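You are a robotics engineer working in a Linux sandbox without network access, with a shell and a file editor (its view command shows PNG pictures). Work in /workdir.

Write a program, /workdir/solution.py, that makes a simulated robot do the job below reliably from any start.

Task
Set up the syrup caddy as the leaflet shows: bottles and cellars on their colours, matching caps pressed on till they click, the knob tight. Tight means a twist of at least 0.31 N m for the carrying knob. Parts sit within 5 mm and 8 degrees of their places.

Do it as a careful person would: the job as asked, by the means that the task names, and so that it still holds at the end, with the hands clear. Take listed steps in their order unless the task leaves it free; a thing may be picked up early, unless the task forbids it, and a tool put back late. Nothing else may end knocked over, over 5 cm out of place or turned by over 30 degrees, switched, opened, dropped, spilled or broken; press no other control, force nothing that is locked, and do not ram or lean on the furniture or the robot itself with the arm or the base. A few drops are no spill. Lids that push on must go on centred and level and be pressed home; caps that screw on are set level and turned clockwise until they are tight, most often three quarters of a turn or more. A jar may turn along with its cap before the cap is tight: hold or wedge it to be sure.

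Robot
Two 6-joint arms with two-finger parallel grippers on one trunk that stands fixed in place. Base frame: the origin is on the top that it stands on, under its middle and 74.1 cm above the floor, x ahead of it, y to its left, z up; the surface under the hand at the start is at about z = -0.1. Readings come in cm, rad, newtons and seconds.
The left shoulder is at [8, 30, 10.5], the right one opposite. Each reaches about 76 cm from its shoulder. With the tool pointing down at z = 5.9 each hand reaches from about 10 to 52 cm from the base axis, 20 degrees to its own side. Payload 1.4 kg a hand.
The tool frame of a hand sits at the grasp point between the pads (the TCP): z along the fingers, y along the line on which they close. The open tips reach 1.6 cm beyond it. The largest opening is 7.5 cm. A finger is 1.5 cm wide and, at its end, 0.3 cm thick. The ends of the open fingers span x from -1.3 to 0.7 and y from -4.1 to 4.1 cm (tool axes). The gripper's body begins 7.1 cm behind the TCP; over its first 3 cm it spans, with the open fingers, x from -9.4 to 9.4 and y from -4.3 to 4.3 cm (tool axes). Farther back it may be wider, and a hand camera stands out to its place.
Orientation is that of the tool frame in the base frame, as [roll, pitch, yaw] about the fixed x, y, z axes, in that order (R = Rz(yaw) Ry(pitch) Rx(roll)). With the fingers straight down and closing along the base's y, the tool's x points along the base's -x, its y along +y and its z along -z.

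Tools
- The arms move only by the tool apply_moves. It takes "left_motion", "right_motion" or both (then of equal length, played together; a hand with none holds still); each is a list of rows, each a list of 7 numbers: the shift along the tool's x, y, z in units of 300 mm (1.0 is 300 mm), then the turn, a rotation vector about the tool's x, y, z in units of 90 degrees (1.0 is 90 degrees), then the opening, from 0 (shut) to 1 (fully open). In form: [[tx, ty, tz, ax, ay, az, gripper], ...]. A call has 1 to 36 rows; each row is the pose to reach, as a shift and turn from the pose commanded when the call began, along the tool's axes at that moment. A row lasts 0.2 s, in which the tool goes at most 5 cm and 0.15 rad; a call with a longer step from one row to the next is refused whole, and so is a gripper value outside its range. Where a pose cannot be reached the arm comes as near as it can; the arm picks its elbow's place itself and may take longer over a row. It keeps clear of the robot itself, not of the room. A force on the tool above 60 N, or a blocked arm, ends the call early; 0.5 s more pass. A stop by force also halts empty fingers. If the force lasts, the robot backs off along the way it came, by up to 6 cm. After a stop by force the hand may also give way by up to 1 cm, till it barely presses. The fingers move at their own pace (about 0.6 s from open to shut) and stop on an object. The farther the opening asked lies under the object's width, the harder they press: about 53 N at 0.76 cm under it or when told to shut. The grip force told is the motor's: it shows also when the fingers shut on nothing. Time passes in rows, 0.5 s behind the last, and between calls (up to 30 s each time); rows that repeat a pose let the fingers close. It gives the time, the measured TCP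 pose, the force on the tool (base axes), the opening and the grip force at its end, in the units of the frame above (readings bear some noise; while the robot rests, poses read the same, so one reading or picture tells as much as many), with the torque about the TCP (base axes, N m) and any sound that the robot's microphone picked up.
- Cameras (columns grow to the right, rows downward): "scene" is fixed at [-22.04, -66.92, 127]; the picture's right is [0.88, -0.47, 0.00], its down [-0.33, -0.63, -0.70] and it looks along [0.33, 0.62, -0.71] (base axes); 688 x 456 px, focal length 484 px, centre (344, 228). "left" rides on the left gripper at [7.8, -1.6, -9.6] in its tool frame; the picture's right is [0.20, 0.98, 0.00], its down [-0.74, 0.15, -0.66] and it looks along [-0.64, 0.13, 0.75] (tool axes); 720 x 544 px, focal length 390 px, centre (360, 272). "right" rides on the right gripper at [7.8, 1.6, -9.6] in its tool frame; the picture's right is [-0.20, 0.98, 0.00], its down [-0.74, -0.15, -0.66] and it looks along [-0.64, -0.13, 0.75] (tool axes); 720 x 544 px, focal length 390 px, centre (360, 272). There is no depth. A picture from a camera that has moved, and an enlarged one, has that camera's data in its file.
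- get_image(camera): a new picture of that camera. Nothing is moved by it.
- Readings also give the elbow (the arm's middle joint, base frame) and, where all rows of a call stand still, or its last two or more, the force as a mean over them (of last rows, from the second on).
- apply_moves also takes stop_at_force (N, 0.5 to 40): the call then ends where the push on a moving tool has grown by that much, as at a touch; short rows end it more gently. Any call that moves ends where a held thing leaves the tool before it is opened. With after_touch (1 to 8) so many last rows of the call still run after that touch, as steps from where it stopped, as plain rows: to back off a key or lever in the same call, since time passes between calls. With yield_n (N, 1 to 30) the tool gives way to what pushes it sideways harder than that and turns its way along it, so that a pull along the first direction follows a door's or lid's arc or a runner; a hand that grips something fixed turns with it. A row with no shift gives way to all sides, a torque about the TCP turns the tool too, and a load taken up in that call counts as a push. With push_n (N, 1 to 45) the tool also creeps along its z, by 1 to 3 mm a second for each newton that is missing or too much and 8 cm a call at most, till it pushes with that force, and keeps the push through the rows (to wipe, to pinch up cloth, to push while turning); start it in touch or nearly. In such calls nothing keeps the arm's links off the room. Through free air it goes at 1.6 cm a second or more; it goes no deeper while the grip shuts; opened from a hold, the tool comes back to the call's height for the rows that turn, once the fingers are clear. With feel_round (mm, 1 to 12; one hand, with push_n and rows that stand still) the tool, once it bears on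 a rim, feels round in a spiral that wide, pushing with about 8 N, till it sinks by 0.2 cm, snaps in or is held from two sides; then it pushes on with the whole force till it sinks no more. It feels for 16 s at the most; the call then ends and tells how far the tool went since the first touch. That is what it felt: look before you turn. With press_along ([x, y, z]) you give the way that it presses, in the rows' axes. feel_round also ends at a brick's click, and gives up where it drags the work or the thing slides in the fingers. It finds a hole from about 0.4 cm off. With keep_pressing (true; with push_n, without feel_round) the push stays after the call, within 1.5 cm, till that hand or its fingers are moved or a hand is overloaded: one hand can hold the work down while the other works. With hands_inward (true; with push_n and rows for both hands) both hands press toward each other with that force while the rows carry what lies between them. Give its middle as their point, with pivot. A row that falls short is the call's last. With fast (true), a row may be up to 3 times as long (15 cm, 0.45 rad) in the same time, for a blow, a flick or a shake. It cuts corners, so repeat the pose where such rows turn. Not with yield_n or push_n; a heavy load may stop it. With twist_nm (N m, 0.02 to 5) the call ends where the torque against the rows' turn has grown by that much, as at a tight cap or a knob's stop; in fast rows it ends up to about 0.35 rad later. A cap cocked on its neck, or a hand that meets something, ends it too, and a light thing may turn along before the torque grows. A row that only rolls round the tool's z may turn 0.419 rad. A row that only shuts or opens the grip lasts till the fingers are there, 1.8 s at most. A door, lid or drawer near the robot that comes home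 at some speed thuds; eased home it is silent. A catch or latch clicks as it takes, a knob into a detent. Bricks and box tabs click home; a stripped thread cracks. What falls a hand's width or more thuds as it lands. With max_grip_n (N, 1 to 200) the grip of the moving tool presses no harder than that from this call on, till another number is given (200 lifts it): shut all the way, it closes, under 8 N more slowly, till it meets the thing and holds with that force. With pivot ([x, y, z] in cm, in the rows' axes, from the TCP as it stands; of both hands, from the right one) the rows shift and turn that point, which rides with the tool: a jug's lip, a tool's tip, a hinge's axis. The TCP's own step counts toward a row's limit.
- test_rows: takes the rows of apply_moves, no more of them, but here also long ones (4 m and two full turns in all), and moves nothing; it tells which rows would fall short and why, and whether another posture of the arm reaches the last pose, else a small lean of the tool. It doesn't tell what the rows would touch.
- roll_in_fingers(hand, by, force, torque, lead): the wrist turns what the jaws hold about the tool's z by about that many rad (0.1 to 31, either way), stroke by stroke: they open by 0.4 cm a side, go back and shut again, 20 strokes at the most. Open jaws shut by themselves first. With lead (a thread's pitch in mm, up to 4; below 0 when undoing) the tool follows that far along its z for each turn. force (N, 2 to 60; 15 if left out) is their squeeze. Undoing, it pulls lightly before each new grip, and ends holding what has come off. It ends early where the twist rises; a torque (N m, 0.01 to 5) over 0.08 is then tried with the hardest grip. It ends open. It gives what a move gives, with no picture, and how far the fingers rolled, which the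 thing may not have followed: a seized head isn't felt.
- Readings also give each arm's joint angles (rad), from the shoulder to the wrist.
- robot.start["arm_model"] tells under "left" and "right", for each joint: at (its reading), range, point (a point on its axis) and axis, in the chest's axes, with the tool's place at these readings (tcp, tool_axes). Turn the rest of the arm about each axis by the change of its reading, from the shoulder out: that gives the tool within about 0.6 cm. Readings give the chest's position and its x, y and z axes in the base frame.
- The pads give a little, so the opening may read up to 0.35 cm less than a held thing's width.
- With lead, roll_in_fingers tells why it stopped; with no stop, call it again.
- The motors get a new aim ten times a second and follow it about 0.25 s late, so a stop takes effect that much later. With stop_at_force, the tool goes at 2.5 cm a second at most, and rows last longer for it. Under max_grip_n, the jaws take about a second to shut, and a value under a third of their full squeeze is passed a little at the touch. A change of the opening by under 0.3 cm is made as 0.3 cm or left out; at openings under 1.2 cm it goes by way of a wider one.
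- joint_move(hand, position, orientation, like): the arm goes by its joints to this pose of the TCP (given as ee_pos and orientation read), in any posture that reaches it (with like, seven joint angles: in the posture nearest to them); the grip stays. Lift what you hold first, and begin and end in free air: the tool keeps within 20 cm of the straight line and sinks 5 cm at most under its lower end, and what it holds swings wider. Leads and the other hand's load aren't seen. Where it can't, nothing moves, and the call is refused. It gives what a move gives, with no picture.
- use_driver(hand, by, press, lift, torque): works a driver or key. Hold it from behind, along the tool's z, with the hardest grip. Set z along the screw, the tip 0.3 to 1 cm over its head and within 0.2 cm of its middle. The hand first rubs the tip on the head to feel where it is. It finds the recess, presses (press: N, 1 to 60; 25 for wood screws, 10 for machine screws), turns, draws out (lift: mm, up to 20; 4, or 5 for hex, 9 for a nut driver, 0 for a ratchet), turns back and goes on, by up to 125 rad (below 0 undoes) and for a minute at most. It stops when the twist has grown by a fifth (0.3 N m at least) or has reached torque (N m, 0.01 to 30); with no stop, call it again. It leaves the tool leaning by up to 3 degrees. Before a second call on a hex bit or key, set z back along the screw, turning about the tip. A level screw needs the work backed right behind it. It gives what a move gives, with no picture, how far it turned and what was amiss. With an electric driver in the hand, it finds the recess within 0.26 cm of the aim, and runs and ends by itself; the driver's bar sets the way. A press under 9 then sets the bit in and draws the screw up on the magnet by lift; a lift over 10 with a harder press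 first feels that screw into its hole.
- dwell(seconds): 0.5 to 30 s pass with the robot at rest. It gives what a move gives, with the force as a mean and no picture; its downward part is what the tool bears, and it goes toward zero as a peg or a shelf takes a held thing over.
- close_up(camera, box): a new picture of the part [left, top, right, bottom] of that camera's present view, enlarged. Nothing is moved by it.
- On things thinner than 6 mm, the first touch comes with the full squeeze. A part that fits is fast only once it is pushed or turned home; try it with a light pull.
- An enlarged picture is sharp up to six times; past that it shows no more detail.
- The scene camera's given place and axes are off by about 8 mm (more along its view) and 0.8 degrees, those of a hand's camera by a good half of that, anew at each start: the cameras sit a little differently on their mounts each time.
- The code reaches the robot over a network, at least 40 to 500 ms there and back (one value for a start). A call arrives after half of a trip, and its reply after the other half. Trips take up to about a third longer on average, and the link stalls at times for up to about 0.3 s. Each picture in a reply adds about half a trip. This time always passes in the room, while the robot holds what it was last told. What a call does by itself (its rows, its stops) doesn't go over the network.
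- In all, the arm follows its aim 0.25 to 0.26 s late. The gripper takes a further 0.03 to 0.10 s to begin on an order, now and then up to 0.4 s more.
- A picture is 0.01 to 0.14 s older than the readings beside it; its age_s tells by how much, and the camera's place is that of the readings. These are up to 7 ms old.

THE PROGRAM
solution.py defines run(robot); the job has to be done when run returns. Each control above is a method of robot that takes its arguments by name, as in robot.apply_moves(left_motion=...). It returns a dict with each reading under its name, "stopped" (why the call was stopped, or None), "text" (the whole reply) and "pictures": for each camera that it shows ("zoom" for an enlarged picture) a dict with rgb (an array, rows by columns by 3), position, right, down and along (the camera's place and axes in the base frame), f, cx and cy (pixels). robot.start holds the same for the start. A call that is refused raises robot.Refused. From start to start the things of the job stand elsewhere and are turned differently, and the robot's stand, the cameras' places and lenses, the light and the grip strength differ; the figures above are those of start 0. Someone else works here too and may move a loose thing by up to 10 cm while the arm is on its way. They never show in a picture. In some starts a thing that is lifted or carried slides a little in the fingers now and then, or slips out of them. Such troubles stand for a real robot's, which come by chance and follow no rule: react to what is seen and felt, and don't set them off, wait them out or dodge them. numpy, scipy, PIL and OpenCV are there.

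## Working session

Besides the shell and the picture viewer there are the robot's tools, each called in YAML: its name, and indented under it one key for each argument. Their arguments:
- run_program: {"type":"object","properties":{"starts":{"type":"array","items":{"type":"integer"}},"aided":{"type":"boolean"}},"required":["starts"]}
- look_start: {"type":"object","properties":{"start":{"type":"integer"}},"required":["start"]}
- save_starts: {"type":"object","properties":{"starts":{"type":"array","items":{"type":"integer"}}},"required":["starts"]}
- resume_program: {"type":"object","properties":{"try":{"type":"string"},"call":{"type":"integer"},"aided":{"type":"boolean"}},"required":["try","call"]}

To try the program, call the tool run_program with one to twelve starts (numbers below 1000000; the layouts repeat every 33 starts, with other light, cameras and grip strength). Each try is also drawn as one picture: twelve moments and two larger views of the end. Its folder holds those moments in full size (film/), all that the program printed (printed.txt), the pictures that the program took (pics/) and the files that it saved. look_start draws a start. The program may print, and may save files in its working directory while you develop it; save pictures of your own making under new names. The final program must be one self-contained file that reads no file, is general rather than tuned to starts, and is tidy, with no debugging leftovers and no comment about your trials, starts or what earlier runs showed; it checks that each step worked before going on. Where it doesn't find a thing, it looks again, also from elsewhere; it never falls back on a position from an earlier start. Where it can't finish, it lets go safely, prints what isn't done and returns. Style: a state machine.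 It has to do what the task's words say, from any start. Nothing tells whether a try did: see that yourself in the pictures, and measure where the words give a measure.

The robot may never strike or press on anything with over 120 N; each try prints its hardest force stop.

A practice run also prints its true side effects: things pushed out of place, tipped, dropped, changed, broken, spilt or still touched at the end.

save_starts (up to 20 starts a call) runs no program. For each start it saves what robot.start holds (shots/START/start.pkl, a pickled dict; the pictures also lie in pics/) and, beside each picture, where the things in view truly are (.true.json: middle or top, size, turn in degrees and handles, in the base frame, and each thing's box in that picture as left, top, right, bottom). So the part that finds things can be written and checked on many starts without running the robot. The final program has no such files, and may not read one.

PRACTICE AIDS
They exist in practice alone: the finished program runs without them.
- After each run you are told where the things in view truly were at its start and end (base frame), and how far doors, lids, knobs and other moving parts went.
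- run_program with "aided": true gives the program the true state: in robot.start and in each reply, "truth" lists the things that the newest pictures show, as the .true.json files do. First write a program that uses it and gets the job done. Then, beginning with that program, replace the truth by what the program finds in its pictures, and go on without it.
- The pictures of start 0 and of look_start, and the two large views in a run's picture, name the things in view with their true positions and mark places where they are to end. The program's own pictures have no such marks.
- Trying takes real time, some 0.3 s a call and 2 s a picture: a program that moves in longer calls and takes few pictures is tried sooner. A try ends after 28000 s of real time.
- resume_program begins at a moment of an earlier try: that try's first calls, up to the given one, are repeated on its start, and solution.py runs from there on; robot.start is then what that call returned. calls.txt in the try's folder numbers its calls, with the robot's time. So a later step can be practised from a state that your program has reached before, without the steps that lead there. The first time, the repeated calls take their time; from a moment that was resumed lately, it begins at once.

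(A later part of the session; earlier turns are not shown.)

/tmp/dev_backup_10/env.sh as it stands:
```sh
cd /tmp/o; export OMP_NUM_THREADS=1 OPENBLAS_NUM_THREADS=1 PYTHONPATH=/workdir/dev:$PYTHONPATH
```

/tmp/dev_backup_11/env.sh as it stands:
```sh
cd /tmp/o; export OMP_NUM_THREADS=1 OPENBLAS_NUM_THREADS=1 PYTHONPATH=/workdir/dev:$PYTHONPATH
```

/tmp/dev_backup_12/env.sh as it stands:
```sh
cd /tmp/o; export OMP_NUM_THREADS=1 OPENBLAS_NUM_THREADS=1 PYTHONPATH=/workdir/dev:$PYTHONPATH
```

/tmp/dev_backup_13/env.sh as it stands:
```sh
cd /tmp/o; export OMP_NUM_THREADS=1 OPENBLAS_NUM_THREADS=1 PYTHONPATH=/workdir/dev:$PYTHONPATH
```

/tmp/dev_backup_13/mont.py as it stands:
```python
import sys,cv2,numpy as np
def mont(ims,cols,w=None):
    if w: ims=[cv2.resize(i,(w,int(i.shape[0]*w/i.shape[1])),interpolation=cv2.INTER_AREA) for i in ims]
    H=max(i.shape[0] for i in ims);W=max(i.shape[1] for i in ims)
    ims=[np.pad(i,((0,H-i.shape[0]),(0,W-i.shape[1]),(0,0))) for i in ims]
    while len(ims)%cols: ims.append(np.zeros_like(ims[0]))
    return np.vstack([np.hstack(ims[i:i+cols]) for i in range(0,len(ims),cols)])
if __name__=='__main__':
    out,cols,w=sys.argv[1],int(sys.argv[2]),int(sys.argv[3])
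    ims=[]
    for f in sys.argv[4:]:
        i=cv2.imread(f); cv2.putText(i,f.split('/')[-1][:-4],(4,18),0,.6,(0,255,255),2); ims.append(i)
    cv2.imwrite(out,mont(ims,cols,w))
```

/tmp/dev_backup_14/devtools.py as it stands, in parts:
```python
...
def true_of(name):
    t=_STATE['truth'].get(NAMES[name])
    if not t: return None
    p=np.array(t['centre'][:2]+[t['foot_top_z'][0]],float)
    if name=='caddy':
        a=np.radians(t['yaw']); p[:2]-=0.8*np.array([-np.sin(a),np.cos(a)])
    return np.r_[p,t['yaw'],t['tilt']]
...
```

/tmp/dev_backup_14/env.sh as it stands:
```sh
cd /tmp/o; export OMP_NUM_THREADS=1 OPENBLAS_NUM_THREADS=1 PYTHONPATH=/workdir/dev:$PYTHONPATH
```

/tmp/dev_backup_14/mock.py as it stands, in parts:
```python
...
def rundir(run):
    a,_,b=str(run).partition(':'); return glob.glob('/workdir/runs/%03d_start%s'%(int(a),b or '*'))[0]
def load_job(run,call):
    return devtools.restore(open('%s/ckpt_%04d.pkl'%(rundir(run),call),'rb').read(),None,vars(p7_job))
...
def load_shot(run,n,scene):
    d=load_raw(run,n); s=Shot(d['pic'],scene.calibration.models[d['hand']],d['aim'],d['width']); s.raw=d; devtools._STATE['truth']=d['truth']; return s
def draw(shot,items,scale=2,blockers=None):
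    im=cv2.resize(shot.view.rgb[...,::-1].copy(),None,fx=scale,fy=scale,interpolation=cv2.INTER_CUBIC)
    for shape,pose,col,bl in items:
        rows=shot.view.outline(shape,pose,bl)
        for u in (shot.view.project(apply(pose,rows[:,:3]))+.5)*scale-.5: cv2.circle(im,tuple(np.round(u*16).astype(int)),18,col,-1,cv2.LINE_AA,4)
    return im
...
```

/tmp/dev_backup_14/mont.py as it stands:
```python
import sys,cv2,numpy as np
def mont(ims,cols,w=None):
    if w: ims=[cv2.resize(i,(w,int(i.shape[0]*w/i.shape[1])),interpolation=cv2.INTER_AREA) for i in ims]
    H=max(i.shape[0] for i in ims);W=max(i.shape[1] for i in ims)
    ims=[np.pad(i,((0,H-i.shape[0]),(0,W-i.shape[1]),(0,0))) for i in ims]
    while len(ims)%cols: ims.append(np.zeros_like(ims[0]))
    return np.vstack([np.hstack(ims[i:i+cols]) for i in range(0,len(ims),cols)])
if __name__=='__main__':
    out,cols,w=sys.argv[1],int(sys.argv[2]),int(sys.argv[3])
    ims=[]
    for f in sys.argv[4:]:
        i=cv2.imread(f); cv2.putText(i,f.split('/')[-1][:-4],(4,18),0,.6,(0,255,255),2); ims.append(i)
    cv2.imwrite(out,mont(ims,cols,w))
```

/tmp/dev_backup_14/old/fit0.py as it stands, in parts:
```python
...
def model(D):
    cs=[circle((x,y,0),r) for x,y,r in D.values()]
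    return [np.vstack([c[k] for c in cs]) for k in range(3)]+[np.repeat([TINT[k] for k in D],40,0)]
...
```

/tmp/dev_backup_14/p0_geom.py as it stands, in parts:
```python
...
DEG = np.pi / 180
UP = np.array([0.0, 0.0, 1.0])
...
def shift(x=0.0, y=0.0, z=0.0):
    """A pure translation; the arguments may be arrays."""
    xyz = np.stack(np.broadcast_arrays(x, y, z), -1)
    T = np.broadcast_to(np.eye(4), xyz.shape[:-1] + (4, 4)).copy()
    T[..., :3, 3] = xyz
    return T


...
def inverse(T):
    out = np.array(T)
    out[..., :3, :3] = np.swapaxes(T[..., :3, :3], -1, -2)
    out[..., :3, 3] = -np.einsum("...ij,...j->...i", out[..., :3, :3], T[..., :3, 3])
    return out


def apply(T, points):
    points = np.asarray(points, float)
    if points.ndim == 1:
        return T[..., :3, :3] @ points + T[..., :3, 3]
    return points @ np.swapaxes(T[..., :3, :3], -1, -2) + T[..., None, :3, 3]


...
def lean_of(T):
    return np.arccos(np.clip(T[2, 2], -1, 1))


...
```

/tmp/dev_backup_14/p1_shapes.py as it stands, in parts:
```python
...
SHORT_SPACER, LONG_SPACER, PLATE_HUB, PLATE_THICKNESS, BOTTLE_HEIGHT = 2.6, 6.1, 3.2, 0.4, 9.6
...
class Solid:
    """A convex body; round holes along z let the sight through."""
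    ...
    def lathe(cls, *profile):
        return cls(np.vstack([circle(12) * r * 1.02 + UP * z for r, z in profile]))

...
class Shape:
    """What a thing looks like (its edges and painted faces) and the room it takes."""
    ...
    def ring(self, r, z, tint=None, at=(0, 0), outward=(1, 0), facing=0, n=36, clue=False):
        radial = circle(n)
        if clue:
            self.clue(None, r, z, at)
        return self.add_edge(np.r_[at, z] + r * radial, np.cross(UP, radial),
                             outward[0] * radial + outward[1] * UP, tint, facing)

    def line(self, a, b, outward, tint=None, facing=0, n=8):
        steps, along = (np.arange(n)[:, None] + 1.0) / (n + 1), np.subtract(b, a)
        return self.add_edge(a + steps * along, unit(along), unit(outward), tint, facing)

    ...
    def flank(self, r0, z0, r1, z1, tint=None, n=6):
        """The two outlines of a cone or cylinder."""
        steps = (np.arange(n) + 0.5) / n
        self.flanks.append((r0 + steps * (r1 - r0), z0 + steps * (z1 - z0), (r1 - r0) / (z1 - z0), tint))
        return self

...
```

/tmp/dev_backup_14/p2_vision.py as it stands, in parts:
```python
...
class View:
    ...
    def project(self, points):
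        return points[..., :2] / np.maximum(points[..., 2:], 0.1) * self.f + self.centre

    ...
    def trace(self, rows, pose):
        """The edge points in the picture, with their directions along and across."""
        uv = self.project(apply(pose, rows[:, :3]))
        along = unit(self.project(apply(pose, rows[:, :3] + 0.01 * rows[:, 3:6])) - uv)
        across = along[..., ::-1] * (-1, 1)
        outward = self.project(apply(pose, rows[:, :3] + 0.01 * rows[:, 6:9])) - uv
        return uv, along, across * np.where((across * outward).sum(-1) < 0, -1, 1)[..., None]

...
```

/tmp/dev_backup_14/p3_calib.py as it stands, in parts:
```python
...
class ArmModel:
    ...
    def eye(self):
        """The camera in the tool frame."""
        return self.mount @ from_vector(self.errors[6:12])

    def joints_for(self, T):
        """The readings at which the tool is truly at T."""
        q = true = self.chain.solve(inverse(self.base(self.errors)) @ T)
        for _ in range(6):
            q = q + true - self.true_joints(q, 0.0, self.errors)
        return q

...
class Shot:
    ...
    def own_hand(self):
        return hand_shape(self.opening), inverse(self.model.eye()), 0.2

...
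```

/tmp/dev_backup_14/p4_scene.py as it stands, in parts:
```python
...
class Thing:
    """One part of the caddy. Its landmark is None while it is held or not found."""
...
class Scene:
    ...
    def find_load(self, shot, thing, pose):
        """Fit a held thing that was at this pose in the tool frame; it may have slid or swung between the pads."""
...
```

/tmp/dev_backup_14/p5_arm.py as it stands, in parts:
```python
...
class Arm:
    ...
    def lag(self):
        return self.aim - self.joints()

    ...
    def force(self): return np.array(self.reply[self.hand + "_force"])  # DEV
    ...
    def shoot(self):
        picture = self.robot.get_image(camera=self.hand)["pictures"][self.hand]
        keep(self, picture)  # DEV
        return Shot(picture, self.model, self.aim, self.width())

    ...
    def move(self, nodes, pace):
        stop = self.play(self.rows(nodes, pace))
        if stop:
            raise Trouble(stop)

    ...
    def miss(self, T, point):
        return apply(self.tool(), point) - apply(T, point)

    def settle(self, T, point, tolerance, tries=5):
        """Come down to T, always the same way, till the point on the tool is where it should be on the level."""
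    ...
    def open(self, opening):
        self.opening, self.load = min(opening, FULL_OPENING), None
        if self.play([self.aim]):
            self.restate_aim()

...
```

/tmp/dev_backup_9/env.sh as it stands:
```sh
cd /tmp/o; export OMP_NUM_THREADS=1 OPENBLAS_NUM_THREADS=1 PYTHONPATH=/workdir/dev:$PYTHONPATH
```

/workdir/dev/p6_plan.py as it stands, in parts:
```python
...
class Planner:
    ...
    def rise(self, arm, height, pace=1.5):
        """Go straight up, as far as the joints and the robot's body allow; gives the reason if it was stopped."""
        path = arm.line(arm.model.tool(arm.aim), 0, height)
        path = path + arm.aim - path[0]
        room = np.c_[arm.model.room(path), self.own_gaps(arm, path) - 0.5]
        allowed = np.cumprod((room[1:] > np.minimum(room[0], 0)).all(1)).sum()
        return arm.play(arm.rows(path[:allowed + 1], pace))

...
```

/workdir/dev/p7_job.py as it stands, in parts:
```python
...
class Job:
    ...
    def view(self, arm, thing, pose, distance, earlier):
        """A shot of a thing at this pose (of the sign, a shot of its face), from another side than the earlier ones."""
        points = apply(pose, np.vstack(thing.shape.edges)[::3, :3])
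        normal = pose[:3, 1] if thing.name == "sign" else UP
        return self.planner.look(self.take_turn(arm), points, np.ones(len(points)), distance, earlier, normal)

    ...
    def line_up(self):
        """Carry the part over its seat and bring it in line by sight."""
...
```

```bash
cd /workdir/runs; cp /tmp/solution_final_067.py ../solution.py; t=068_start32/trace.txt; awk '/===== pick short/{f=1} /===== pick guide/{exit} f' $t | grep "grasp\|TROUBLE\|in hand\|gripped\|shot\|landing\|  at \|heard" | cut -c1-230 | head -44
```

```text
[63|165|59] grasp right rank 0 score -0.94 tilt 4 take -0.16 set -0.67 slide 5.7 False
[65|201|59] shot 25 right
[67|204|60] shot 26 right
[70|209|60] gripped 2.49 2.60 26.00 [ 0.05  0.05 -0.35]
[73|216|60] shot 27 right
[73|216|60] in hand (63, 0.21, array([ 0.02, -0.32,  0.  , -0.57, -0.14,  0.  ])) (62, 0.31, array([ 0.03,  0.03, -0.07,  0.33, -5.75, -0.01])) [ 20.8 -19.7  15.4 133.    0. ]
[73|216|60] in hand (63, 0.21, array([ 0.02, -0.32,  0.  , -0.57, -0.14,  0.  ])) (63, 0.33, array([-0.27, -0.03,  0.38,  0.73, -2.94, -0.01])) [ 20.8 -19.7  15.4 133.    0. ]
[73|216|60] TROUBLE line_up the short spacer does not sit in the fingers as it should [ 20.8 -19.7  15.4 133.    0. ]
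[76|219|61] shot 28 right
[76|219|61] in hand (63, 0.22, array([ 0.03,  0.13,  0.13,  0.3 , -0.2 , -0.  ])) (62, 0.31, array([ 0.03,  0.04, -0.07,  0.7 , -5.51, -0.02])) [ 20.7 -19.6  15.2 133.    1. ]
[76|219|61] in hand (63, 0.22, array([ 0.03,  0.13,  0.13,  0.3 , -0.2 , -0.  ])) (63, 0.32, array([-0.27, -0.03,  0.38,  0.77, -2.83, -0.02])) [ 20.7 -19.6  15.2 133.    1. ]
[76|219|61] TROUBLE line_up the short spacer does not sit in the fingers as it should [ 20.7 -19.6  15.2 133.    1. ]
[80|230|61] shot 29 left
[82|235|62] shot 30 left
[85|245|63] shot 31 left
[89|259|65] shot 32 right
[89|259|65] in hand (63, 0.24, array([ 0.05,  0.13,  0.1 ,  0.16, -0.01,  0.  ])) (77, 0.35, array([ 0.57,  0.12, -0.86, -0.56, -9.95,  0.01])) [ 20.8 -19.5  15.4 133.    0. ]
[89|259|65] in hand (63, 0.24, array([ 0.05,  0.13,  0.1 ,  0.16, -0.01,  0.  ])) (61, 0.33, array([-0.29, -0.  ,  0.3 ,  0.14,  7.16,  0.02])) [ 20.8 -19.5  15.4 133.    0. ]
[89|259|65] TROUBLE line_up the short spacer does not sit in the fingers as it should [ 20.8 -19.5  15.4 133.    0. ]
[90|260|65] landing 0 2.71 2.71 [ 18.99 -53.36   0.4 ]
[96|273|68] grasp right rank 0 score -2.49 tilt 4 take -1.47 set -0.91 slide 5.7 False
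[98|278|68] shot 33 right
[100|280|68] shot 34 right
[103|286|68] gripped 2.52 2.60 31.60 [-0.12  0.11 -0.21]
[106|294|69] shot 35 right
[106|294|69] in hand (59, 0.24, array([-0.14, -0.06, -0.26,  0.07, -0.14, -0.  ])) (60, 0.3, array([ -0.03,   0.13,  -0.41,   0.08, -10.24,  -0.08])) [ 21.2 -19.6  15.3 111.    0. ]
[106|294|69] in hand (59, 0.24, array([-0.14, -0.06, -0.26,  0.07, -0.14, -0.  ])) (64, 0.25, array([-0.18,  0.07,  0.45, -0.3 ,  3.12, -0.04])) [ 21.2 -19.6  15.3 111.    0. ]
[106|294|69] TROUBLE line_up the short spacer does not sit in the fingers as it should [ 21.2 -19.6  15.3 111.    0. ]
[109|296|69] shot 36 right
[109|296|69] in hand (62, 0.26, array([-0.08,  0.05,  0.13, -0.26,  0.59, -0.  ])) (60, 0.28, array([ -0.03,   0.13,  -0.41,   0.15, -10.26,  -0.08])) [ 21.2 -19.6  15.3 111.    0. ]
[109|296|69] in hand (62, 0.26, array([-0.08,  0.05,  0.13, -0.26,  0.59, -0.  ])) (67, 0.3, array([-0.04, -0.05,  0.71, -0.38, 16.4 ,  0.03])) [ 21.2 -19.6  15.3 111.    0. ]
[112|300|69] shot 37 right
[112|300|69] in hand (61, 0.25, array([ 0.  ,  0.11,  0.06,  0.18, -0.31, -0.  ])) (63, 0.38, array([ 0.44,  0.09, -0.77,  0.22, -5.79, -0.1 ])) [ 20.7 -19.6  15.3 112.    1. ]
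[112|300|69] in hand (61, 0.25, array([ 0.  ,  0.11,  0.06,  0.18, -0.31, -0.  ])) (63, 0.27, array([-0.24, -0.02,  0.24, -0.1 , -0.16,  0.06])) [ 20.7 -19.6  15.3 112.    1. ]
[112|300|69] TROUBLE line_up the short spacer does not sit in the fingers as it should [ 20.7 -19.6  15.3 112.    1. ]
[116|310|70] shot 38 left
[119|319|71] shot 39 left
[121|325|71] shot 40 left
[123|333|73]    heard ['heard: thud', 'stopped in row 6 (right hand): the held thing left the tool; the commanded pose is now the measured one']
[123|333|73] TROUBLE line_up stopped in row 6 (right hand): the held thing left the tool; the commanded pose is now the measured one [ 27.6 -39.6  -0.2   3.   90. ]
[129|343|74] shot 41 right
[131|349|74] shot 42 right
[134|360|75] shot 43 right
[136|382|93] shot 44 right
```

```bash
cd /workdir/dev; . ./env.sh; cat > a16.py <<'E'
from mock import *
from mont import mont
ims=[]
for call,n in ((71,27),(104,35)):
    c=max(int(f[-8:-4]) for f in glob.glob(rundir('68:32')+'/ckpt_*') if int(f[-8:-4])<=call)
    job,_=load_job('68:32',c); s=load_shot('68:32',n,job.scene); th=job.thing; P=inverse(s.model.eye())@s.raw['load_pose']
    u=(s.view.project(apply(P,th.shape.middle))*3).astype(int)
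    for items in ([],[(th.shape,P,(0,255,255),[s.own_hand()])]):
        ims.append(draw(s,items,3)[max(u[1]-220,0):u[1]+220,u[0]-240:u[0]+240])
cv2.imwrite('m68.png',mont(ims,2))
E
python a16.py; cd /workdir/runs; t=068_start32/trace.txt; awk '/===== pick red bottle/{f=1} f' $t | grep "grasp\|TROUBLE\|in hand\|peck\|===== pick\|deeper" | cut -c1-170 | head -42; cat ../dev/p2_vision.py | sed -n 60,175p
```

```text
[584|1300|219] ===== pick red bottle
[584|1300|221] grasp right rank 1 score -1.24 tilt 36 take -0.11 set -0.16 slide 0.0 False
[593|1322|222] in hand (84, 0.82, array([-0.04,  0.01, -0.06,  0.44,  0.59, -0.  ])) (84, 0.82, array([ 0.1 ,  0.03, -0.14,  0.67, -0.48, -0.02])) [  14.2  -20.5    5.3 -
[595|1324|223] in hand (84, 0.79, array([ 0.01,  0.  , -0.  , -0.03, -0.  ,  0.01])) (85, 0.82, array([ 0.14,  0.03, -0.08,  0.17, -1.06, -0.  ])) [  13.8  -20.2    5.2 -
[599|1333|224] peck [0. 0.] [0.   0.04 0.37] [-0.    0.11  0.05] [-0.5 -0.8  5.5]
[603|1340|224] peck [-0.06  0.05] [ 0.05 -0.03  0.24] [0.05 0.09 0.04] [-3.9 -0.9  7.4]
[606|1346|224] peck [ 0.01 -0.11] [0.02 0.03 0.16] [0.02 0.12 0.03] [-0.2  0.3  5.5]
[610|1353|224] peck [0.08 0.11] [-0.01 -0.11  0.07] [-0.07 -0.07  0.03] [-0.3 -0.4  6.9]
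[614|1360|224] peck [-0.16 -0.03] [0.05 0.11 0.31] [0.05 0.24 0.04] [-1.2 -1.6  7.1]
[618|1368|224] peck [ 0.15 -0.1 ] [-0.14 -0.04  0.23] [-0.12  0.08  0.01] [-1.3  0.2  7.1]
[622|1375|224] peck [-0.05  0.19] [ 0.05 -0.09  0.12] [ 0.06 -0.04  0.04] [-1.1 -1.7  8.4]
[626|1382|224] peck [-0.1  -0.19] [0.03 0.11 0.31] [0.06 0.27 0.02] [1.3 0.1 6.1]
[626|1382|224] TROUBLE insert the red bottle does not go in [  13.9  -20.4    3.5 -117.     1. ]
[629|1386|225] in hand (84, 0.81, array([ 0.1 ,  0.02, -0.05,  0.25, -0.25, -0.  ])) (85, 0.78, array([ 0.14,  0.02, -0.08,  0.28, -0.4 , -0.01])) [  13.7  -20.4    5.2 -
[631|1389|225] in hand (84, 0.83, array([ 0.04,  0.01, -0.02, -0.  , -0.2 ,  0.  ])) (84, 0.83, array([ 0.04,  0.01, -0.03,  0.02, -0.23,  0.  ])) [  13.9  -20.2    4.9 -
[635|1397|226] peck [0. 0.] [-0.12  0.03  0.42] [-0.11  0.13  0.09] [-0.5 -2.2 10.5]
[639|1404|226] peck [-0.06  0.05] [0.07 0.01 0.13] [0.03 0.09 0.07] [ 0.2 -0.9  5.1]
[643|1411|226] peck [ 0.01 -0.11] [-0.03  0.04  0.24] [-0.06  0.15  0.08] [-1.3  0.6  7.6]
[647|1418|226] peck [0.08 0.11] [-0.09 -0.13  0.31] [-0.13  0.02  0.07] [-0.6 -0.6  8. ]
[651|1426|226] peck [-0.16 -0.03] [0.12 0.05 0.24] [0.1  0.17 0.07] [-1.  -0.7  7.2]
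[655|1433|226] peck [ 0.15 -0.1 ] [-0.11  0.01  0.18] [-0.16  0.04  0.03] [-0.3 -1.9  8.2]
[659|1440|226] peck [-0.05  0.19] [0.01 0.02 0.21] [-0.02  0.11  0.05] [-0.4 -1.1  7.4]
[663|1447|226] peck [-0.1  -0.19] [0.11 0.08 0.25] [0.03 0.24 0.02] [-0.2 -1.3  7.8]
[667|1454|227] peck [0.21 0.08] [-0.15 -0.19  0.11] [-0.18 -0.09  0.03] [ 0.4 -1.3  7.9]
[671|1461|227] peck [-0.22  0.09] [0.2  0.06 0.29] [0.12 0.2  0.05] [ 0.1 -0.6  7.1]
[675|1469|227] peck [ 0.11 -0.23] [-0.2   0.15  0.25] [-0.11  0.2   0.02] [-1.3  0.1  6.6]
[679|1476|227] peck [0.08 0.25] [ 0.05 -0.29  0.12] [-0.01 -0.19  0.05] [-1.3 -1.4 10.7]
[683|1483|227] peck [-0.24 -0.14] [0.16 0.19 0.32] [0.17 0.35 0.03] [ 0.3 -0.2  6.3]
[687|1490|227] peck [ 0.28 -0.06] [-0.32 -0.    0.2 ] [-0.39  0.06  0.05] [-0.9 -0.2  9.8]
[687|1490|227] TROUBLE insert the red bottle does not go in [  14.1  -20.3    3.5 -116.     1. ]
[698|1536|242] in hand (84, 0.82, array([-0.01, -0.  ,  0.01,  0.06,  0.91,  0.  ])) (84, 0.81, array([-0.02, -0.  ,  0.01,  0.06,  1.05, -0.  ])) [  14.1  -20.6    4.9 -
[700|1539|243] in hand (84, 0.79, array([ 0.02,  0.  , -0.02, -0.04, -0.  ,  0.  ])) (85, 0.8, array([ 0.02,  0.01, -0.02, -0.04,  0.01, -0.  ])) [  13.9  -20.1    4.9 -1
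[704|1547|243] peck [0. 0.] [-0.04  0.02  0.32] [-0.06  0.13  0.08] [-1.3 -0.7  6. ]
[708|1554|244] peck [-0.06  0.05] [ 0.09 -0.05  0.14] [0.05 0.02 0.09] [-0.8 -1.3  4.2]
[712|1561|244] peck [ 0.01 -0.11] [ 0.   -0.07  0.18] [0.03 0.03 0.08] [-1.5 -0.6  7.3]
[716|1568|244] peck [0.08 0.11] [-0.13  0.08  0.06] [-0.09 -0.03  0.07] [-1.1 -1.2  7.1]
[720|1576|244] peck [-0.16 -0.03] [0.08 0.16 0.18] [-0.01  0.22  0.05] [ 1.2 -0.9  7.3]
[724|1583|244] peck [ 0.15 -0.1 ] [-0.13 -0.05  0.17] [-0.15  0.02  0.03] [-1.6 -2.1  9.3]
[728|1590|244] peck [-0.05  0.19] [-0.25 -0.25  0.6 ] [0.28 0.34 0.39] [ 0.2 -1.4  8.8]
[732|1597|244] peck [-0.1  -0.19] [0.04 0.44 0.31] [-0.    0.53  0.29] [-1.  -0.3 13.2]
[736|1604|244] peck [0.21 0.08] [-0.25  0.18  0.21] [ 0.4   0.6  -0.03] [-0.3  0.1 11.8]
[740|1612|244] peck [-0.22  0.09] [-0.16 -0.35  0.22] [-0.04 -0.2   0.13] [ 0.2 -1.7 14.2]

    def outline(self, shape, pose, blockers):
        rows = shape.outline(inverse(pose)[:3, 3])
        return rows[self.visible(apply(pose, rows[:, :3]), blockers, (shape, pose))]

    def trace(self, rows, pose):
        """The edge points in the picture, with their directions along and across."""
        uv = self.project(apply(pose, rows[:, :3]))
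        along = unit(self.project(apply(pose, rows[:, :3] + 0.01 * rows[:, 3:6])) - uv)
        across = along[..., ::-1] * (-1, 1)
        outward = self.project(apply(pose, rows[:, :3] + 0.01 * rows[:, 6:9])) - uv
        return uv, along, across * np.where((across * outward).sum(-1) < 0, -1, 1)[..., None]

    @staticmethod
    def contrast(inner, outer, tint):
        step = inner - outer
        return np.where(tint.any(-1), (step * tint).sum(-1), np.sqrt((step * step).sum(-1)))

    def search(self, shape, pose, blockers, offsets, step):
        """The poses among pose @ offsets (about step cm apart) whose edges agree best with the picture."""
        rows = self.outline(shape, pose, blockers)
        if len(rows) < 8:
            return [pose]
        rows = rows[np.linspace(0, len(rows) - 1, min(len(rows), 90)).astype(int)]
        pixels = step * self.f / np.linalg.norm(apply(pose, shape.middle))
        blur = 0.8 * 2 ** int(np.clip(np.round(np.log2(pixels / 2.0)), 0, 3))
        poses = pose @ offsets
        _, along, across = self.trace(rows, pose)
        uv = self.project(apply(poses, rows[:, :3]))
        inner, outer, ahead, behind = (self.sample(uv + d * blur, blur) for d in (-across, across, along, -along))
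        normal, tangent = self.contrast(inner, outer, rows[:, 9:]), np.linalg.norm(ahead - behind, axis=-1)
        floor = 2.0 + 0.03 * (inner + outer).sum(-1) / 3
        score = (np.maximum(normal - 0.7 * tangent, 0) / (np.abs(normal) + floor) * self.inside(uv)).mean(1)
        best = []
        for _ in range(3):
            k = score.argmax()
            best.append(poses[k])
            score[np.abs(uv - uv[k]).max((1, 2)) < 2.2 * pixels] = -1
        return best

    def find_edges(self, rows, pose, reach):
        """The strongest edge within reach pixels of each point."""
        uv, along, across = self.trace(rows, pose)
        steps = np.arange(-reach - 1, reach + 1.1, 0.5)
        line = uv[:, None] + steps[:, None] * across[:, None]
        before, middle, after = (self.sample(line + k * along[:, None]) for k in (-1.2, 0, 1.2))
        colour = (before + middle + after) / 3
        strength = self.contrast(colour[:, :-2], colour[:, 2:], rows[:, None, 9:])
        steps = steps[1:-1]
        peak = (strength[:, 1:-1] >= strength[:, :-2]) & (strength[:, 1:-1] >= strength[:, 2:])
        k = (np.sqrt(np.maximum(strength[:, 1:-1], 0)) * peak * np.exp(-0.5 * (steps[1:-1] / reach) ** 2)).argmax(1) + 1
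        i = np.arange(len(k))
        a, b, c = strength[i, k - 1], strength[i, k], strength[i, k + 1]
        offset = steps[k] + 0.5 * np.clip(0.5 * (a - c) / np.minimum(a - 2 * b + c, -1e-6), -1, 1)
        sideways = np.linalg.norm(after[i, k + 1] - before[i, k + 1], axis=1) / 2.4
        clean = peak[i, k - 1] & (b > 2.5 + 0.02 * colour[i, k + 1].mean(1)) & (b > 1.7 * sideways)
        return uv + offset[:, None] * across, across, clean

    def fit(self, shape, pose, blockers, covariance, expected=None, reach=4.0):
        """Refine a pose on the edges; the covariance tells how far it may lie from the expected one."""
        expected = pose if expected is None else expected
        scale = self.f / np.linalg.norm(apply(pose, shape.middle))
        noise = 0.45 + 0.008 * scale
        prior = np.zeros((7, 7))
        prior[:6, :6], prior[6, 6] = np.linalg.inv(covariance), (0.5 * noise) ** -2
        swell = 0.0
        for stage, window in enumerate((reach * noise * 1.6, 4.0 * noise, 3.0 * noise)):
            if stage < 2:
                rows = self.outline(shape, pose, blockers)
            if len(rows) < 8:
                return Fit(pose)
            edge, across, clean = self.find_edges(rows, pose, window)
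            for _ in range(3):
                points = apply(pose, rows[:, :3])
                miss = ((self.project(points) - edge) * across).sum(1) + swell
                pull = np.c_[across, -(across * points[:, :2]).sum(1) / points[:, 2]] * self.f / points[:, 2:]
                pull = pull @ pose[:3, :3]
                slope = np.c_[pull, np.cross(rows[:, :3], pull), np.ones(len(rows))]
                weight = clean / (1 + (miss / (0.25 * window)) ** 2) / noise ** 2
                state = np.r_[to_vector(inverse(expected) @ pose), swell]
                change = -np.linalg.solve(slope.T @ (weight[:, None] * slope) + prior,
                                          slope.T @ (weight * miss) + prior @ state)
                pose, swell = pose @ from_vector(change[:6]), swell + change[6]
        miss += slope @ change
        matched = clean & (np.abs(miss) < 1.3 * noise)
        system = np.c_[slope[:, 6], slope[:, :6], miss] * np.sqrt(weight)[:, None]
        system = np.vstack([system, np.r_[1, np.zeros(6), swell] * np.sqrt(prior[6, 6])])
        paint = self.painted(shape, pose, blockers)
        quality = matched.mean() / shape.crisp * (min(1.0, 2 * paint.mean()) if len(paint) >= 5 else 1.0)
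        return Fit(pose, len(rows), quality, np.linalg.qr(system, mode="r")[1:7, 1:], paint)

    def locate(self, shape, pose, blockers, covariance, offsets, step):
        """Search round a pose, then refine the best candidates."""
        fits = [self.fit(shape, start, blockers, covariance, pose)
                for start in self.search(shape, pose, blockers, offsets, step)]
        most = max(fit.seen for fit in fits)
        return max(fits, key=lambda fit: fit.quality * min(1.0, fit.seen / (0.8 * most + 1)))

    def painted(self, shape, pose, blockers):
        rows = shape.faces[(unit(inverse(pose)[:3, 3] - shape.faces[:, :3]) * shape.faces[:, 3:6]).sum(1) > 0.33]
        rows = rows[self.visible(apply(pose, rows[:, :3]), blockers, (shape, pose))]
        if not len(rows):
            return np.zeros(0, bool)
        return has_paint(self.sample(self.project(apply(pose, rows[:, :3]))[None]), *rows[:, 6:].T)[0]


def has_paint(rgb, middle, tolerance, least):
    hue, saturation, value = np.moveaxis(cv2.cvtColor(rgb / 255, cv2.COLOR_RGB2HSV), -1, 0)
    return (np.abs(wrap(hue - middle, 360)) < tolerance) & (saturation > least) & (value > 0.1)


def grid(step, x=0.0, y=0.0, z=0.0, pitch=0.0, yaw=0.0, lever=5.0):
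    """Pose offsets up to these bounds, about step cm apart for points at the lever's distance."""
    axes = [np.arange(-np.floor(bound / size + 0.5), np.floor(bound / size + 0.5) + 1) * size
            for bound, size in zip((x, y, z, 0, pitch, yaw), [step] * 3 + [step / lever] * 3)]
    return from_vector(np.stack(np.meshgrid(*axes), -1).reshape(-1, 6))
```

View /tmp/o/m68.png

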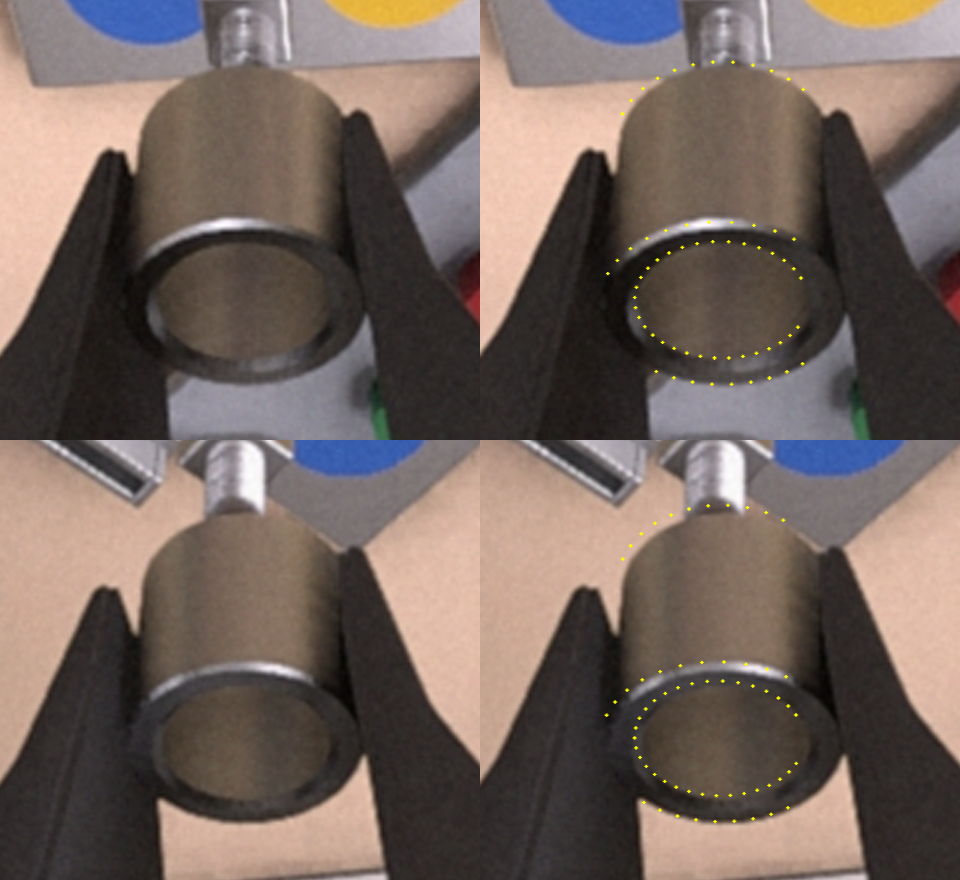

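```bash
cd /workdir/runs; t=068_start32/trace.txt; awk '/===== pick red bottle/{f=1} f' $t | grep "grasp\|TROUBLE\|peck\|===== pick\|deeper\|down\|stood\|corner\|landing\|spot" | cut -c1-130 | sed -n '36,200p' | awk '/pick yellow bottle/{s=1} /pick sign/{s=0} !s' | head -60; echo; for f in 05[5-9]_*/trace.txt 06[0-8]_*/trace.txt; do awk '/===== /{f=/line_up (short|long)/} f&&/in hand/{gsub(/[(,]/,"");printf "%s ",$5; f=0}' $f; done | tr ' ' '\n' | sort -n | tr '\n' ' '
```

```text
[740|1612|244] peck [-0.22  0.09] [-0.16 -0.35  0.22] [-0.04 -0.2   0.13] [ 0.2 -1.7 14.2]
[744|1619|244] peck [ 0.11 -0.23] [-0.19  0.09  0.08] [ 0.13  0.37 -0.  ] [ 0.2  1.2 12.1]
[748|1627|244] peck [0.08 0.25] [-0.02 -0.29  0.11] [ 0.19  0.17 -0.02] [ 0.2 -0.9  9. ]
[752|1634|244] peck [-0.24 -0.14] [-0.   -0.03  0.17] [-0.02  0.01  0.15] [-0.5  0.6 10.3]
[756|1641|244] peck [ 0.28 -0.06] [-0.24 -0.04  0.07] [ 0.12  0.29 -0.01] [-0.6  0.6 10.3]
[760|1649|244] peck [-0.17  0.24] [ 0.01 -0.4   0.19] [0.23 0.23 0.07] [ 1.3 -0.7  9.3]
[764|1656|244] peck [-0.04 -0.31] [-0.19  0.09  0.17] [-0.17  0.12  0.12] [-0.2  0.7  9.8]
[768|1663|244] peck [0.24 0.21] [-0.11 -0.23  0.09] [ 0.27  0.19 -0.03] [-0.1  0.1 12.2]
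[772|1671|244] peck [-0.33  0.01] [ 0.16 -0.13  0.22] [ 0.15 -0.07  0.16] [ 0.8 -2.3 10.2]
[776|1678|244] peck [ 0.24 -0.24] [-0.31  0.1   0.15] [ 0.27  0.55 -0.03] [-0.2  0.   9.9]
[780|1685|244] peck [-0.02  0.35] [-0.09 -0.48  0.19] [0.12 0.08 0.05] [ 1.   0.2 10.4]
[780|1685|244] TROUBLE insert the red bottle does not go in [  13.4  -20.6    3.1 -114.    14. ]
[781|1688|245] ===== set_down red bottle
[781|1688|245] landing 0 2.89 2.89 [48.24  5.29  0.36]
[933|2002|296] ===== pick sign
[933|2002|296] grasp right rank 0 score -0.37 tilt 8 take -0.06 set -0.28 slide 0.0 False
[946|2030|300] corner -1 0.86 1.59
[950|2040|300] peck [0.32 0.18] [-0.01 -0.01  0.3 ] [ 0.01  0.03 -0.03] [ 0.  -0.1  6.3]
[954|2046|300] peck [0.27 0.23] [ 0.   -0.07  0.28] [ 0.04  0.05 -0.04] [-0.8 -1.8  5.4]
[957|2052|300] peck [0.33 0.09] [ 0.01 -0.02  0.34] [-0.06 -0.04 -0.66] [0.4 0.1 0.1]
[958|2055|300] stood [-0.16 -0.2  -0.07] [0.7 0.8 6.5]
[958|2055|300] to spot [0. 0.]
[959|2057|300] down 0.00 [-0.17 -0.08  1.27] [ 1.5  0.8 14.2]
[959|2057|300] TROUBLE insert the sign jams on its way in [ 24.4 -26.6   2.4  31.    0. ]
[964|2065|302] corner -1 0.77 1.60
[968|2074|302] peck [0.32 0.19] [-0.01 -0.02  0.36] [-0.06  0.03 -0.1 ] [-1.5  0.2  4.9]
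[972|2081|303] peck [0.28 0.23] [-0.08 -0.09  0.28] [-0.04  0.07 -0.1 ] [ 0.7 -0.1  4.8]
[976|2088|303] peck [0.33 0.1 ] [ 0.07 -0.06  0.45] [-0.18 -0.06 -0.1 ] [ 0.8 -0.6  6.8]
[980|2096|303] peck [0.39 0.27] [-0.05 -0.03  0.28] [ 0.04 -0.06 -0.1 ] [0.5 0.2 6.5]
[984|2103|303] peck [0.2  0.16] [-0.05 -0.08  0.29] [ 0.04 -0.04 -0.09] [1.6 0.3 5.6]
[987|2108|303] peck [0.44 0.11] [-0.01 -0.04  0.31] [-0.03 -0.01 -0.51] [ 0.2 -0.4 -0.4]
[988|2112|303] stood [ 0.01 -0.09 -0.59] [1.  0.9 0.2]
[988|2112|303] to spot [0. 0.]
[989|2113|303] down 0.00 [-0.09  0.01  0.  ] [-0.1  0.1  0.6]

0.21 0.22 0.24 0.24 0.26 0.33 0.41 0.41 0.5 0.54 0.54 0.56 0.57 0.57 0.58 0.6 0.6 0.61 0.61 0.62 0.64 0.64 0.64 0.64 0.64 0.64 0.64 0.64 0.64 0.65 0.65 0.66 0.66 0.66 0.67 0.68 0.68 0.68 0.68 0.68 0.68 0.69 0.69 0.69 0.7 0.71 0.72 0.72 0.73 0.73 0.74 0.74 0.75 0.75 0.75 0.75 0.75 0.75 0.75 0.75 0.77 0.77 0.77 0.8 0.8 0.85 
```

```bash
cd /workdir/runs; t=068_start32/trace.txt; awk '/^\[59[3-9]\|/||/^\[60[0-3]\|/' $t | grep -v "review" | cut -c1-250; echo; awk '/===== set_down red/{f=1} /pick green cap/{exit} f' $t | grep "grasp\|TROUBLE\|peck\|===== pick\|deeper\|down\|spot\|check (" | cut -c1-190; ls 068_start32/film | tr '\n' ' '
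```

```text
[593|1322|222] shot 108 right
[593|1322|222] in hand (84, 0.82, array([-0.04,  0.01, -0.06,  0.44,  0.59, -0.  ])) (84, 0.82, array([ 0.1 ,  0.03, -0.14,  0.67, -0.48, -0.02])) [  14.2  -20.5    5.3 -117.     1. ]
[593|1322|222] follow (262, 0.16, array([ 0.02, -0.03, -0.06,  0.  ,  0.01,  0.03])) (267, 0.68, array([ 0.42, -0.26, -0.1 ,  0.42, -0.13,  1.05]))
[593|1322|222] SLID
[593|1322|223]    settle [ 0.34 -0.38  0.28] [-0.51 -0.31  0.67 -1.19 -0.24 -0.47]
[594|1324|223]    settle [0.02 0.07 0.13] [-0.84 -0.59  1.   -1.34 -0.51 -0.87]
[595|1324|223] shot 109 right
[595|1324|223] in hand (84, 0.79, array([ 0.01,  0.  , -0.  , -0.03, -0.  ,  0.01])) (85, 0.82, array([ 0.14,  0.03, -0.08,  0.17, -1.06, -0.  ])) [  13.8  -20.2    5.2 -117.     0. ]
[595|1324|223] follow (267, 0.51, array([ 0.01,  0.03, -0.08,  0.08, -0.01, -0.04])) (264, 0.55, array([-0.02,  0.06, -0.12,  0.25,  0.02,  0.36]))
[595|1324|224] ===== insert red bottle
[595|1324|224]    settle [-0.02  0.05  1.39] [-0.84 -0.59  1.   -1.34 -0.51 -0.87]
[596|1328|224]    settle [-0.02 -0.05 -0.15] [-0.58 -0.23  0.61 -1.12 -0.32 -0.54]
[597|1329|224]    settle [-0.02  0.05  0.02] [-0.06 -0.12  0.63 -0.82  0.12  0.16]
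[599|1333|224] peck [0. 0.] [0.   0.04 0.37] [-0.    0.11  0.05] [-0.5 -0.8  5.5]
[599|1333|224]    settle [ 0.05  0.05 -0.3 ] [-0.34 -0.06  2.   -1.65 -0.18 -0.14]
[600|1334|224]    settle [ 0.05  0.07 -0.29] [-0.38  0.02  1.26 -1.04 -0.27 -0.22]
[601|1336|224]    settle [ 0.07 -0.01 -0.23] [-0.73  0.12  0.66 -0.77 -0.67 -0.6 ]
[603|1340|224] peck [-0.06  0.05] [ 0.05 -0.03  0.24] [0.05 0.09 0.04] [-3.9 -0.9  7.4]
[603|1340|224]    settle [-0.02  0.25 -0.31] [-0.36 -0.02  2.1  -1.43 -0.6  -0.16]

[781|1688|245] ===== set_down red bottle
[787|1700|245] ===== pick yellow bottle
[787|1700|248] grasp left rank 0 score -0.75 tilt 40 take -0.02 set -0.19 slide 0.0 False
[804|1741|251] peck [0. 0.] [0.07 0.03 0.44] [ 0.03  0.06 -0.73] [-0.4  0.5  0.3]
[804|1741|251] to spot [-0.01  0.04]
[805|1742|251] down 0.00 [-0.03 -0.05  0.05] [ 0.8 -2.4  0.8]
[808|1746|252] check (104, 0.8226495726495726, 10) [-0.11  0.04  0.07] 0.56 [ 24.5 -13.9   1.  112.    0. ] [  20.8   -19.81   -0.2  -150.      0.  ]
[808|1746|252] ===== pick red bottle
[808|1746|254] grasp right rank 0 score -1.13 tilt 36 take -0.11 set -0.55 slide 0.0 False
[811|1759|255] TROUBLE pick things are not where they were [ 46.1   3.7   0.2 -99.    0. ]
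[820|1782|258] ===== pick red bottle
[820|1782|260] grasp right rank 0 score -1.63 tilt 36 take -0.26 set -0.91 slide 0.0 False
[836|1822|262] peck [0. 0.] [ 0.01 -0.01  0.32] [-0.07 -0.07 -0.6 ] [-0.1 -0.1  1.1]
[836|1822|262] to spot [0.02 0.02]
[837|1824|262] down 0.00 [-0.01  0.2   0.33] [-1.2  0.7  2.5]
[840|1827|263] check (104, 0.8226495726495726, 10) [-0.18 -0.08  0.09] 0.30 [ 14.1 -20.    1.  -84.    0. ] [  20.8   -19.81   -0.2  -150.      0.  ]
00_0s.png 01_49s.png 02_92s.png 03_165s.png 04_306s.png 05_533s.png 06_737s.png 07_1011s.png 08_1248s.png 09_1536s.png 10_1798s.png 11_2128s.png 
```

```bash
cd /workdir/dev; cp -r /workdir/dev /tmp/dev_backup_15; cat > x_sway.py <<'E'

def experiment(job,label):
    arm,step=job.arm,job.step; gate=step.gate
    for n,(ox,oy,amp) in enumerate([(0,0,.8),(0,0,.5),(.15,0,.8),(-.15,0,.8),(0,.15,.8),(0,-.15,.8),(.15,0,.5),(-.15,0,.5),(0,.15,.5),(0,-.15,.5),(.3,0,.8),(-.3,0,.8),(0,.3,.8),(0,-.3,.8)]):
        if n: job.line_up()
        point=arm.load_pose[:3,3]; T=shift(ox,oy)@job.target
        arm.settle(shift(z=gate+0.35)@T,point,step.play/2,3); lag=arm.lag()
        arm.move(arm.line(T,gate+0.35,gate-0.6)+lag,0.25); m0=arm.miss(T,point)-UP*gate; m1=None
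        if m0[2]>-0.3:
            k=np.arange(14); sway=amp*(0<k)*(k<13)
            arm.move(arm.model.joints_for(shift(sway*np.cos(2.7*k),sway*np.sin(2.7*k),np.linspace(gate+0.35,gate-0.6,14))@T)+lag,0.6)
            m1=arm.miss(T,point)-UP*gate
        f=arm.force(); arm.shoot()
        trace("X",ox,oy,amp,m0,m1,f,true_of(step.name),true_of("caddy"))
        job.planner.rise(arm,2.5)
E
python build.py dev resume 68:32 595 x_sway.py; . ./env.sh; cat > a17.py <<'E'
from mock import *
import re,os
builtins.trace=lambda *a:None
def shp(h,t):
    s=Shape(Solid.lathe((1.29,0),(1.29,h-0.05))); s.ring(1.265,h,t[0],clue=True).ring(0.91,h-0.09,t[1],clue=True)
    return s.flank(1.3,0.1,1.3,h-0.1,n=int(2*h)+1).ring(1.3,0.03,facing=1)
R=[]
for f in sorted(glob.glob('/workdir/runs/05[5-9]_*/trace.txt')+glob.glob('/workdir/runs/06[0-8]_*/trace.txt')):
    b=f.split('/')[-2]; run='%s:%s'%(b[:3],b[9:])
    for m in re.finditer(r'\[(\d+)\|[^\n]*===== line_up (\w+) spacer\n[^\n]*shot (\d+)',open(f).read()):
        try: job,_=load_job(run,int(m[1])); s=load_shot(run,int(m[3]),job.scene)
        except Exception as e: continue
        if not s.raw['load']: continue
        P=s.raw['load_pose']; h=SHORT_SPACER if m[2]=='short' else LONG_SPACER; o=[]
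        for t in (('white','black'),(None,None)):
            fit=job.scene.find_load(s,Thing('x',shp(h,t)),P); d=inverse(P)@s.model.eye()@fit.pose
            o+=[fit.quality,np.linalg.norm(d[:2,3]),lean_of(d)/DEG]
        R.append(o)
        if o[0]<.55 or abs(o[1]-o[4])>.1: print(run,m[2],np.array(o))
R=np.array(R); print(len(R),R.mean(0),R.min(0),R.max(0))
E
timeout 300 python a17.py
```

```text
try 068_start32 call 595
2618 linesTraceback (most recent call last):
  File "/tmp/o/a17.py", line 16, in <module>
    fit=job.scene.find_load(s,Thing('x',shp(h,t)),P); d=inverse(P)@s.model.eye()@fit.pose
  File "/workdir/dev/p4_scene.py", line 398, in find_load
    trace("in hand", *[(f.seen, round(float(f.quality), 2), to_vector(inverse(expected @ pad) @ f.pose @ pad) / np.r_[1, 1, 1, DEG, DEG, DEG]) for f in (firm, slid)], true_of(thing.name))  # DEV
                                                                                                                                                                       ~~~~~~~^^^^^^^^^^^^
  File "/workdir/dev/devtools.py", line 27, in true_of
    t=_STATE['truth'].get(NAMES[name])
                          ~~~~~^^^^^^
KeyError: 'x'
```

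resume_program:
  try: "068_start32"
  call: 595
  aided: true

```text
start 32: the program crashed; ended at 1376 s after 30 calls; force stops 0; side effects: sc cherry is still touched; sc base is still touched; picture: runs/069_start32/film.png
truly, at the start (base frame, cm): syrup caddy base middle [21.2, -20.4, 7.1], turned -150.0 degrees; maple syrup bottle middle [46.7, -8.2, 5.0], turned 164.0 degrees; cherry syrup bottle middle [48.1, 5.2, 5.0], turned -103.0 degrees; blueberry syrup bottle middle [46.5, -1.6, 5.0], turned -103.0 degrees; apple syrup bottle middle [41.1, 3.2, 5.0], turned -103.0 degrees; small salt cellar middle [28.8, 6.3, 3.9], turned -102.0 degrees; small pepper cellar middle [29.3, 1.0, 3.9], turned 5.0 degrees; guide plate middle [33.8, -50.1, 2.7], turned -99.0 degrees; short spacer middle [19.0, -53.4, 1.5], turned 88.0 degrees; long spacer middle [18.0, -40.9, 3.3], turned 166.0 degrees; hotcake sign middle [16.0, -51.8, 4.0], turned -99.0 degrees; yellow pour cap middle [35.2, 6.8, 1.9], turned -98.0 degrees; red pour cap middle [33.6, -4.4, 1.9], turned 0.0 degrees; blue pour cap middle [34.8, 0.9, 1.9], turned -102.0 degrees; green pour cap middle [39.8, -4.3, 1.9], turned -103.0 degrees; carrying knob middle [21.6, -47.6, 2.2], turned 127.0 degrees
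truly, at the end (base frame, cm): syrup caddy base middle [21.1, -20.8, 7.5], turned -148.0 degrees; maple syrup bottle middle [46.7, -8.2, 5.0], turned 164.0 degrees; cherry syrup bottle middle [13.8, -20.8, 8.6], turned -117.0 degrees; blueberry syrup bottle middle [27.2, -19.6, 6.0], turned -161.0 degrees; apple syrup bottle middle [17.2, -26.0, 6.6], turned -81.0 degrees; small salt cellar middle [18.5, -16.9, 5.2], turned 177.0 degrees; small pepper cellar middle [22.8, -23.5, 5.2], turned 171.0 degrees; guide plate middle [20.6, -20.1, 5.7], turned 32.0 degrees; long spacer middle [20.8, -20.0, 10.3], turned -95.0 degrees; hotcake sign middle [16.0, -51.8, 4.0], turned -99.0 degrees; yellow pour cap middle [35.2, 6.8, 1.9], turned -98.0 degrees; red pour cap middle [33.6, -4.4, 1.9], turned 0.0 degrees; blue pour cap middle [34.8, 0.9, 1.9], turned -102.0 degrees; green pour cap middle [39.8, -4.3, 1.9], turned -103.0 degrees; carrying knob middle [21.0, -19.9, 15.3], turned -173.0 degrees; red napkin middle [37.5, 27.2, 1.3], its own corners [[34.4, 30.7, -0.1], [28.9, 23.0, 1.2], [32.9, 13.5, 0.0], [50.3, 32.6, -0.1]], 37% lying open
Traceback (most recent call last):
  File "solution.py", line 2600, in run
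    try: experiment(job,label)
         ~~~~~~~~~~^^^^^^^^^^^
  File "solution.py", line 2607, in experiment
    if n: job.line_up()
          ~~~~~~~~~~~^^
  File "solution.py", line 2212, in line_up
    self.target = self.aim_at_seat()
                  ~~~~~~~~~~~~~~~~^^
  File "solution.py", line 2191, in aim_at_seat
    raise Moved("the caddy is not where it was")
<run_path>.Moved: the caddy is not where it was
```

```bash
cd /workdir/runs; cp /tmp/solution_final_067.py ../solution.py; grep "\] X\|Error\|Trouble" 069_start32/trace.txt | cut -c1-200
```

```text
[600|1338|1] X 0 0 0.80 [-0.05  0.15  0.06] [-0.    0.16 -0.63] [-0.1  0.2  0.8] [  13.9  -20.1    2.8 -117.     0. ] [  20.8   -19.81   -0.2  -150.      0.  ]
[611|1357|3] X 0 0 0.50 [-0.02  0.09  0.06] [ 0.06  0.26 -0.55] [0.1 0.  0.5] [  14.   -20.     2.9 -117.     1. ] [  20.8   -19.81   -0.2  -150.      0.  ]
[622|1372|4] X 0.15 0 0.80 [ 0.02 -0.07 -0.64] None [1.1 0.8 0.4] [  14.1  -20.3    2.8 -117.     0. ] [  20.8   -19.81   -0.2  -150.      0.  ]
```

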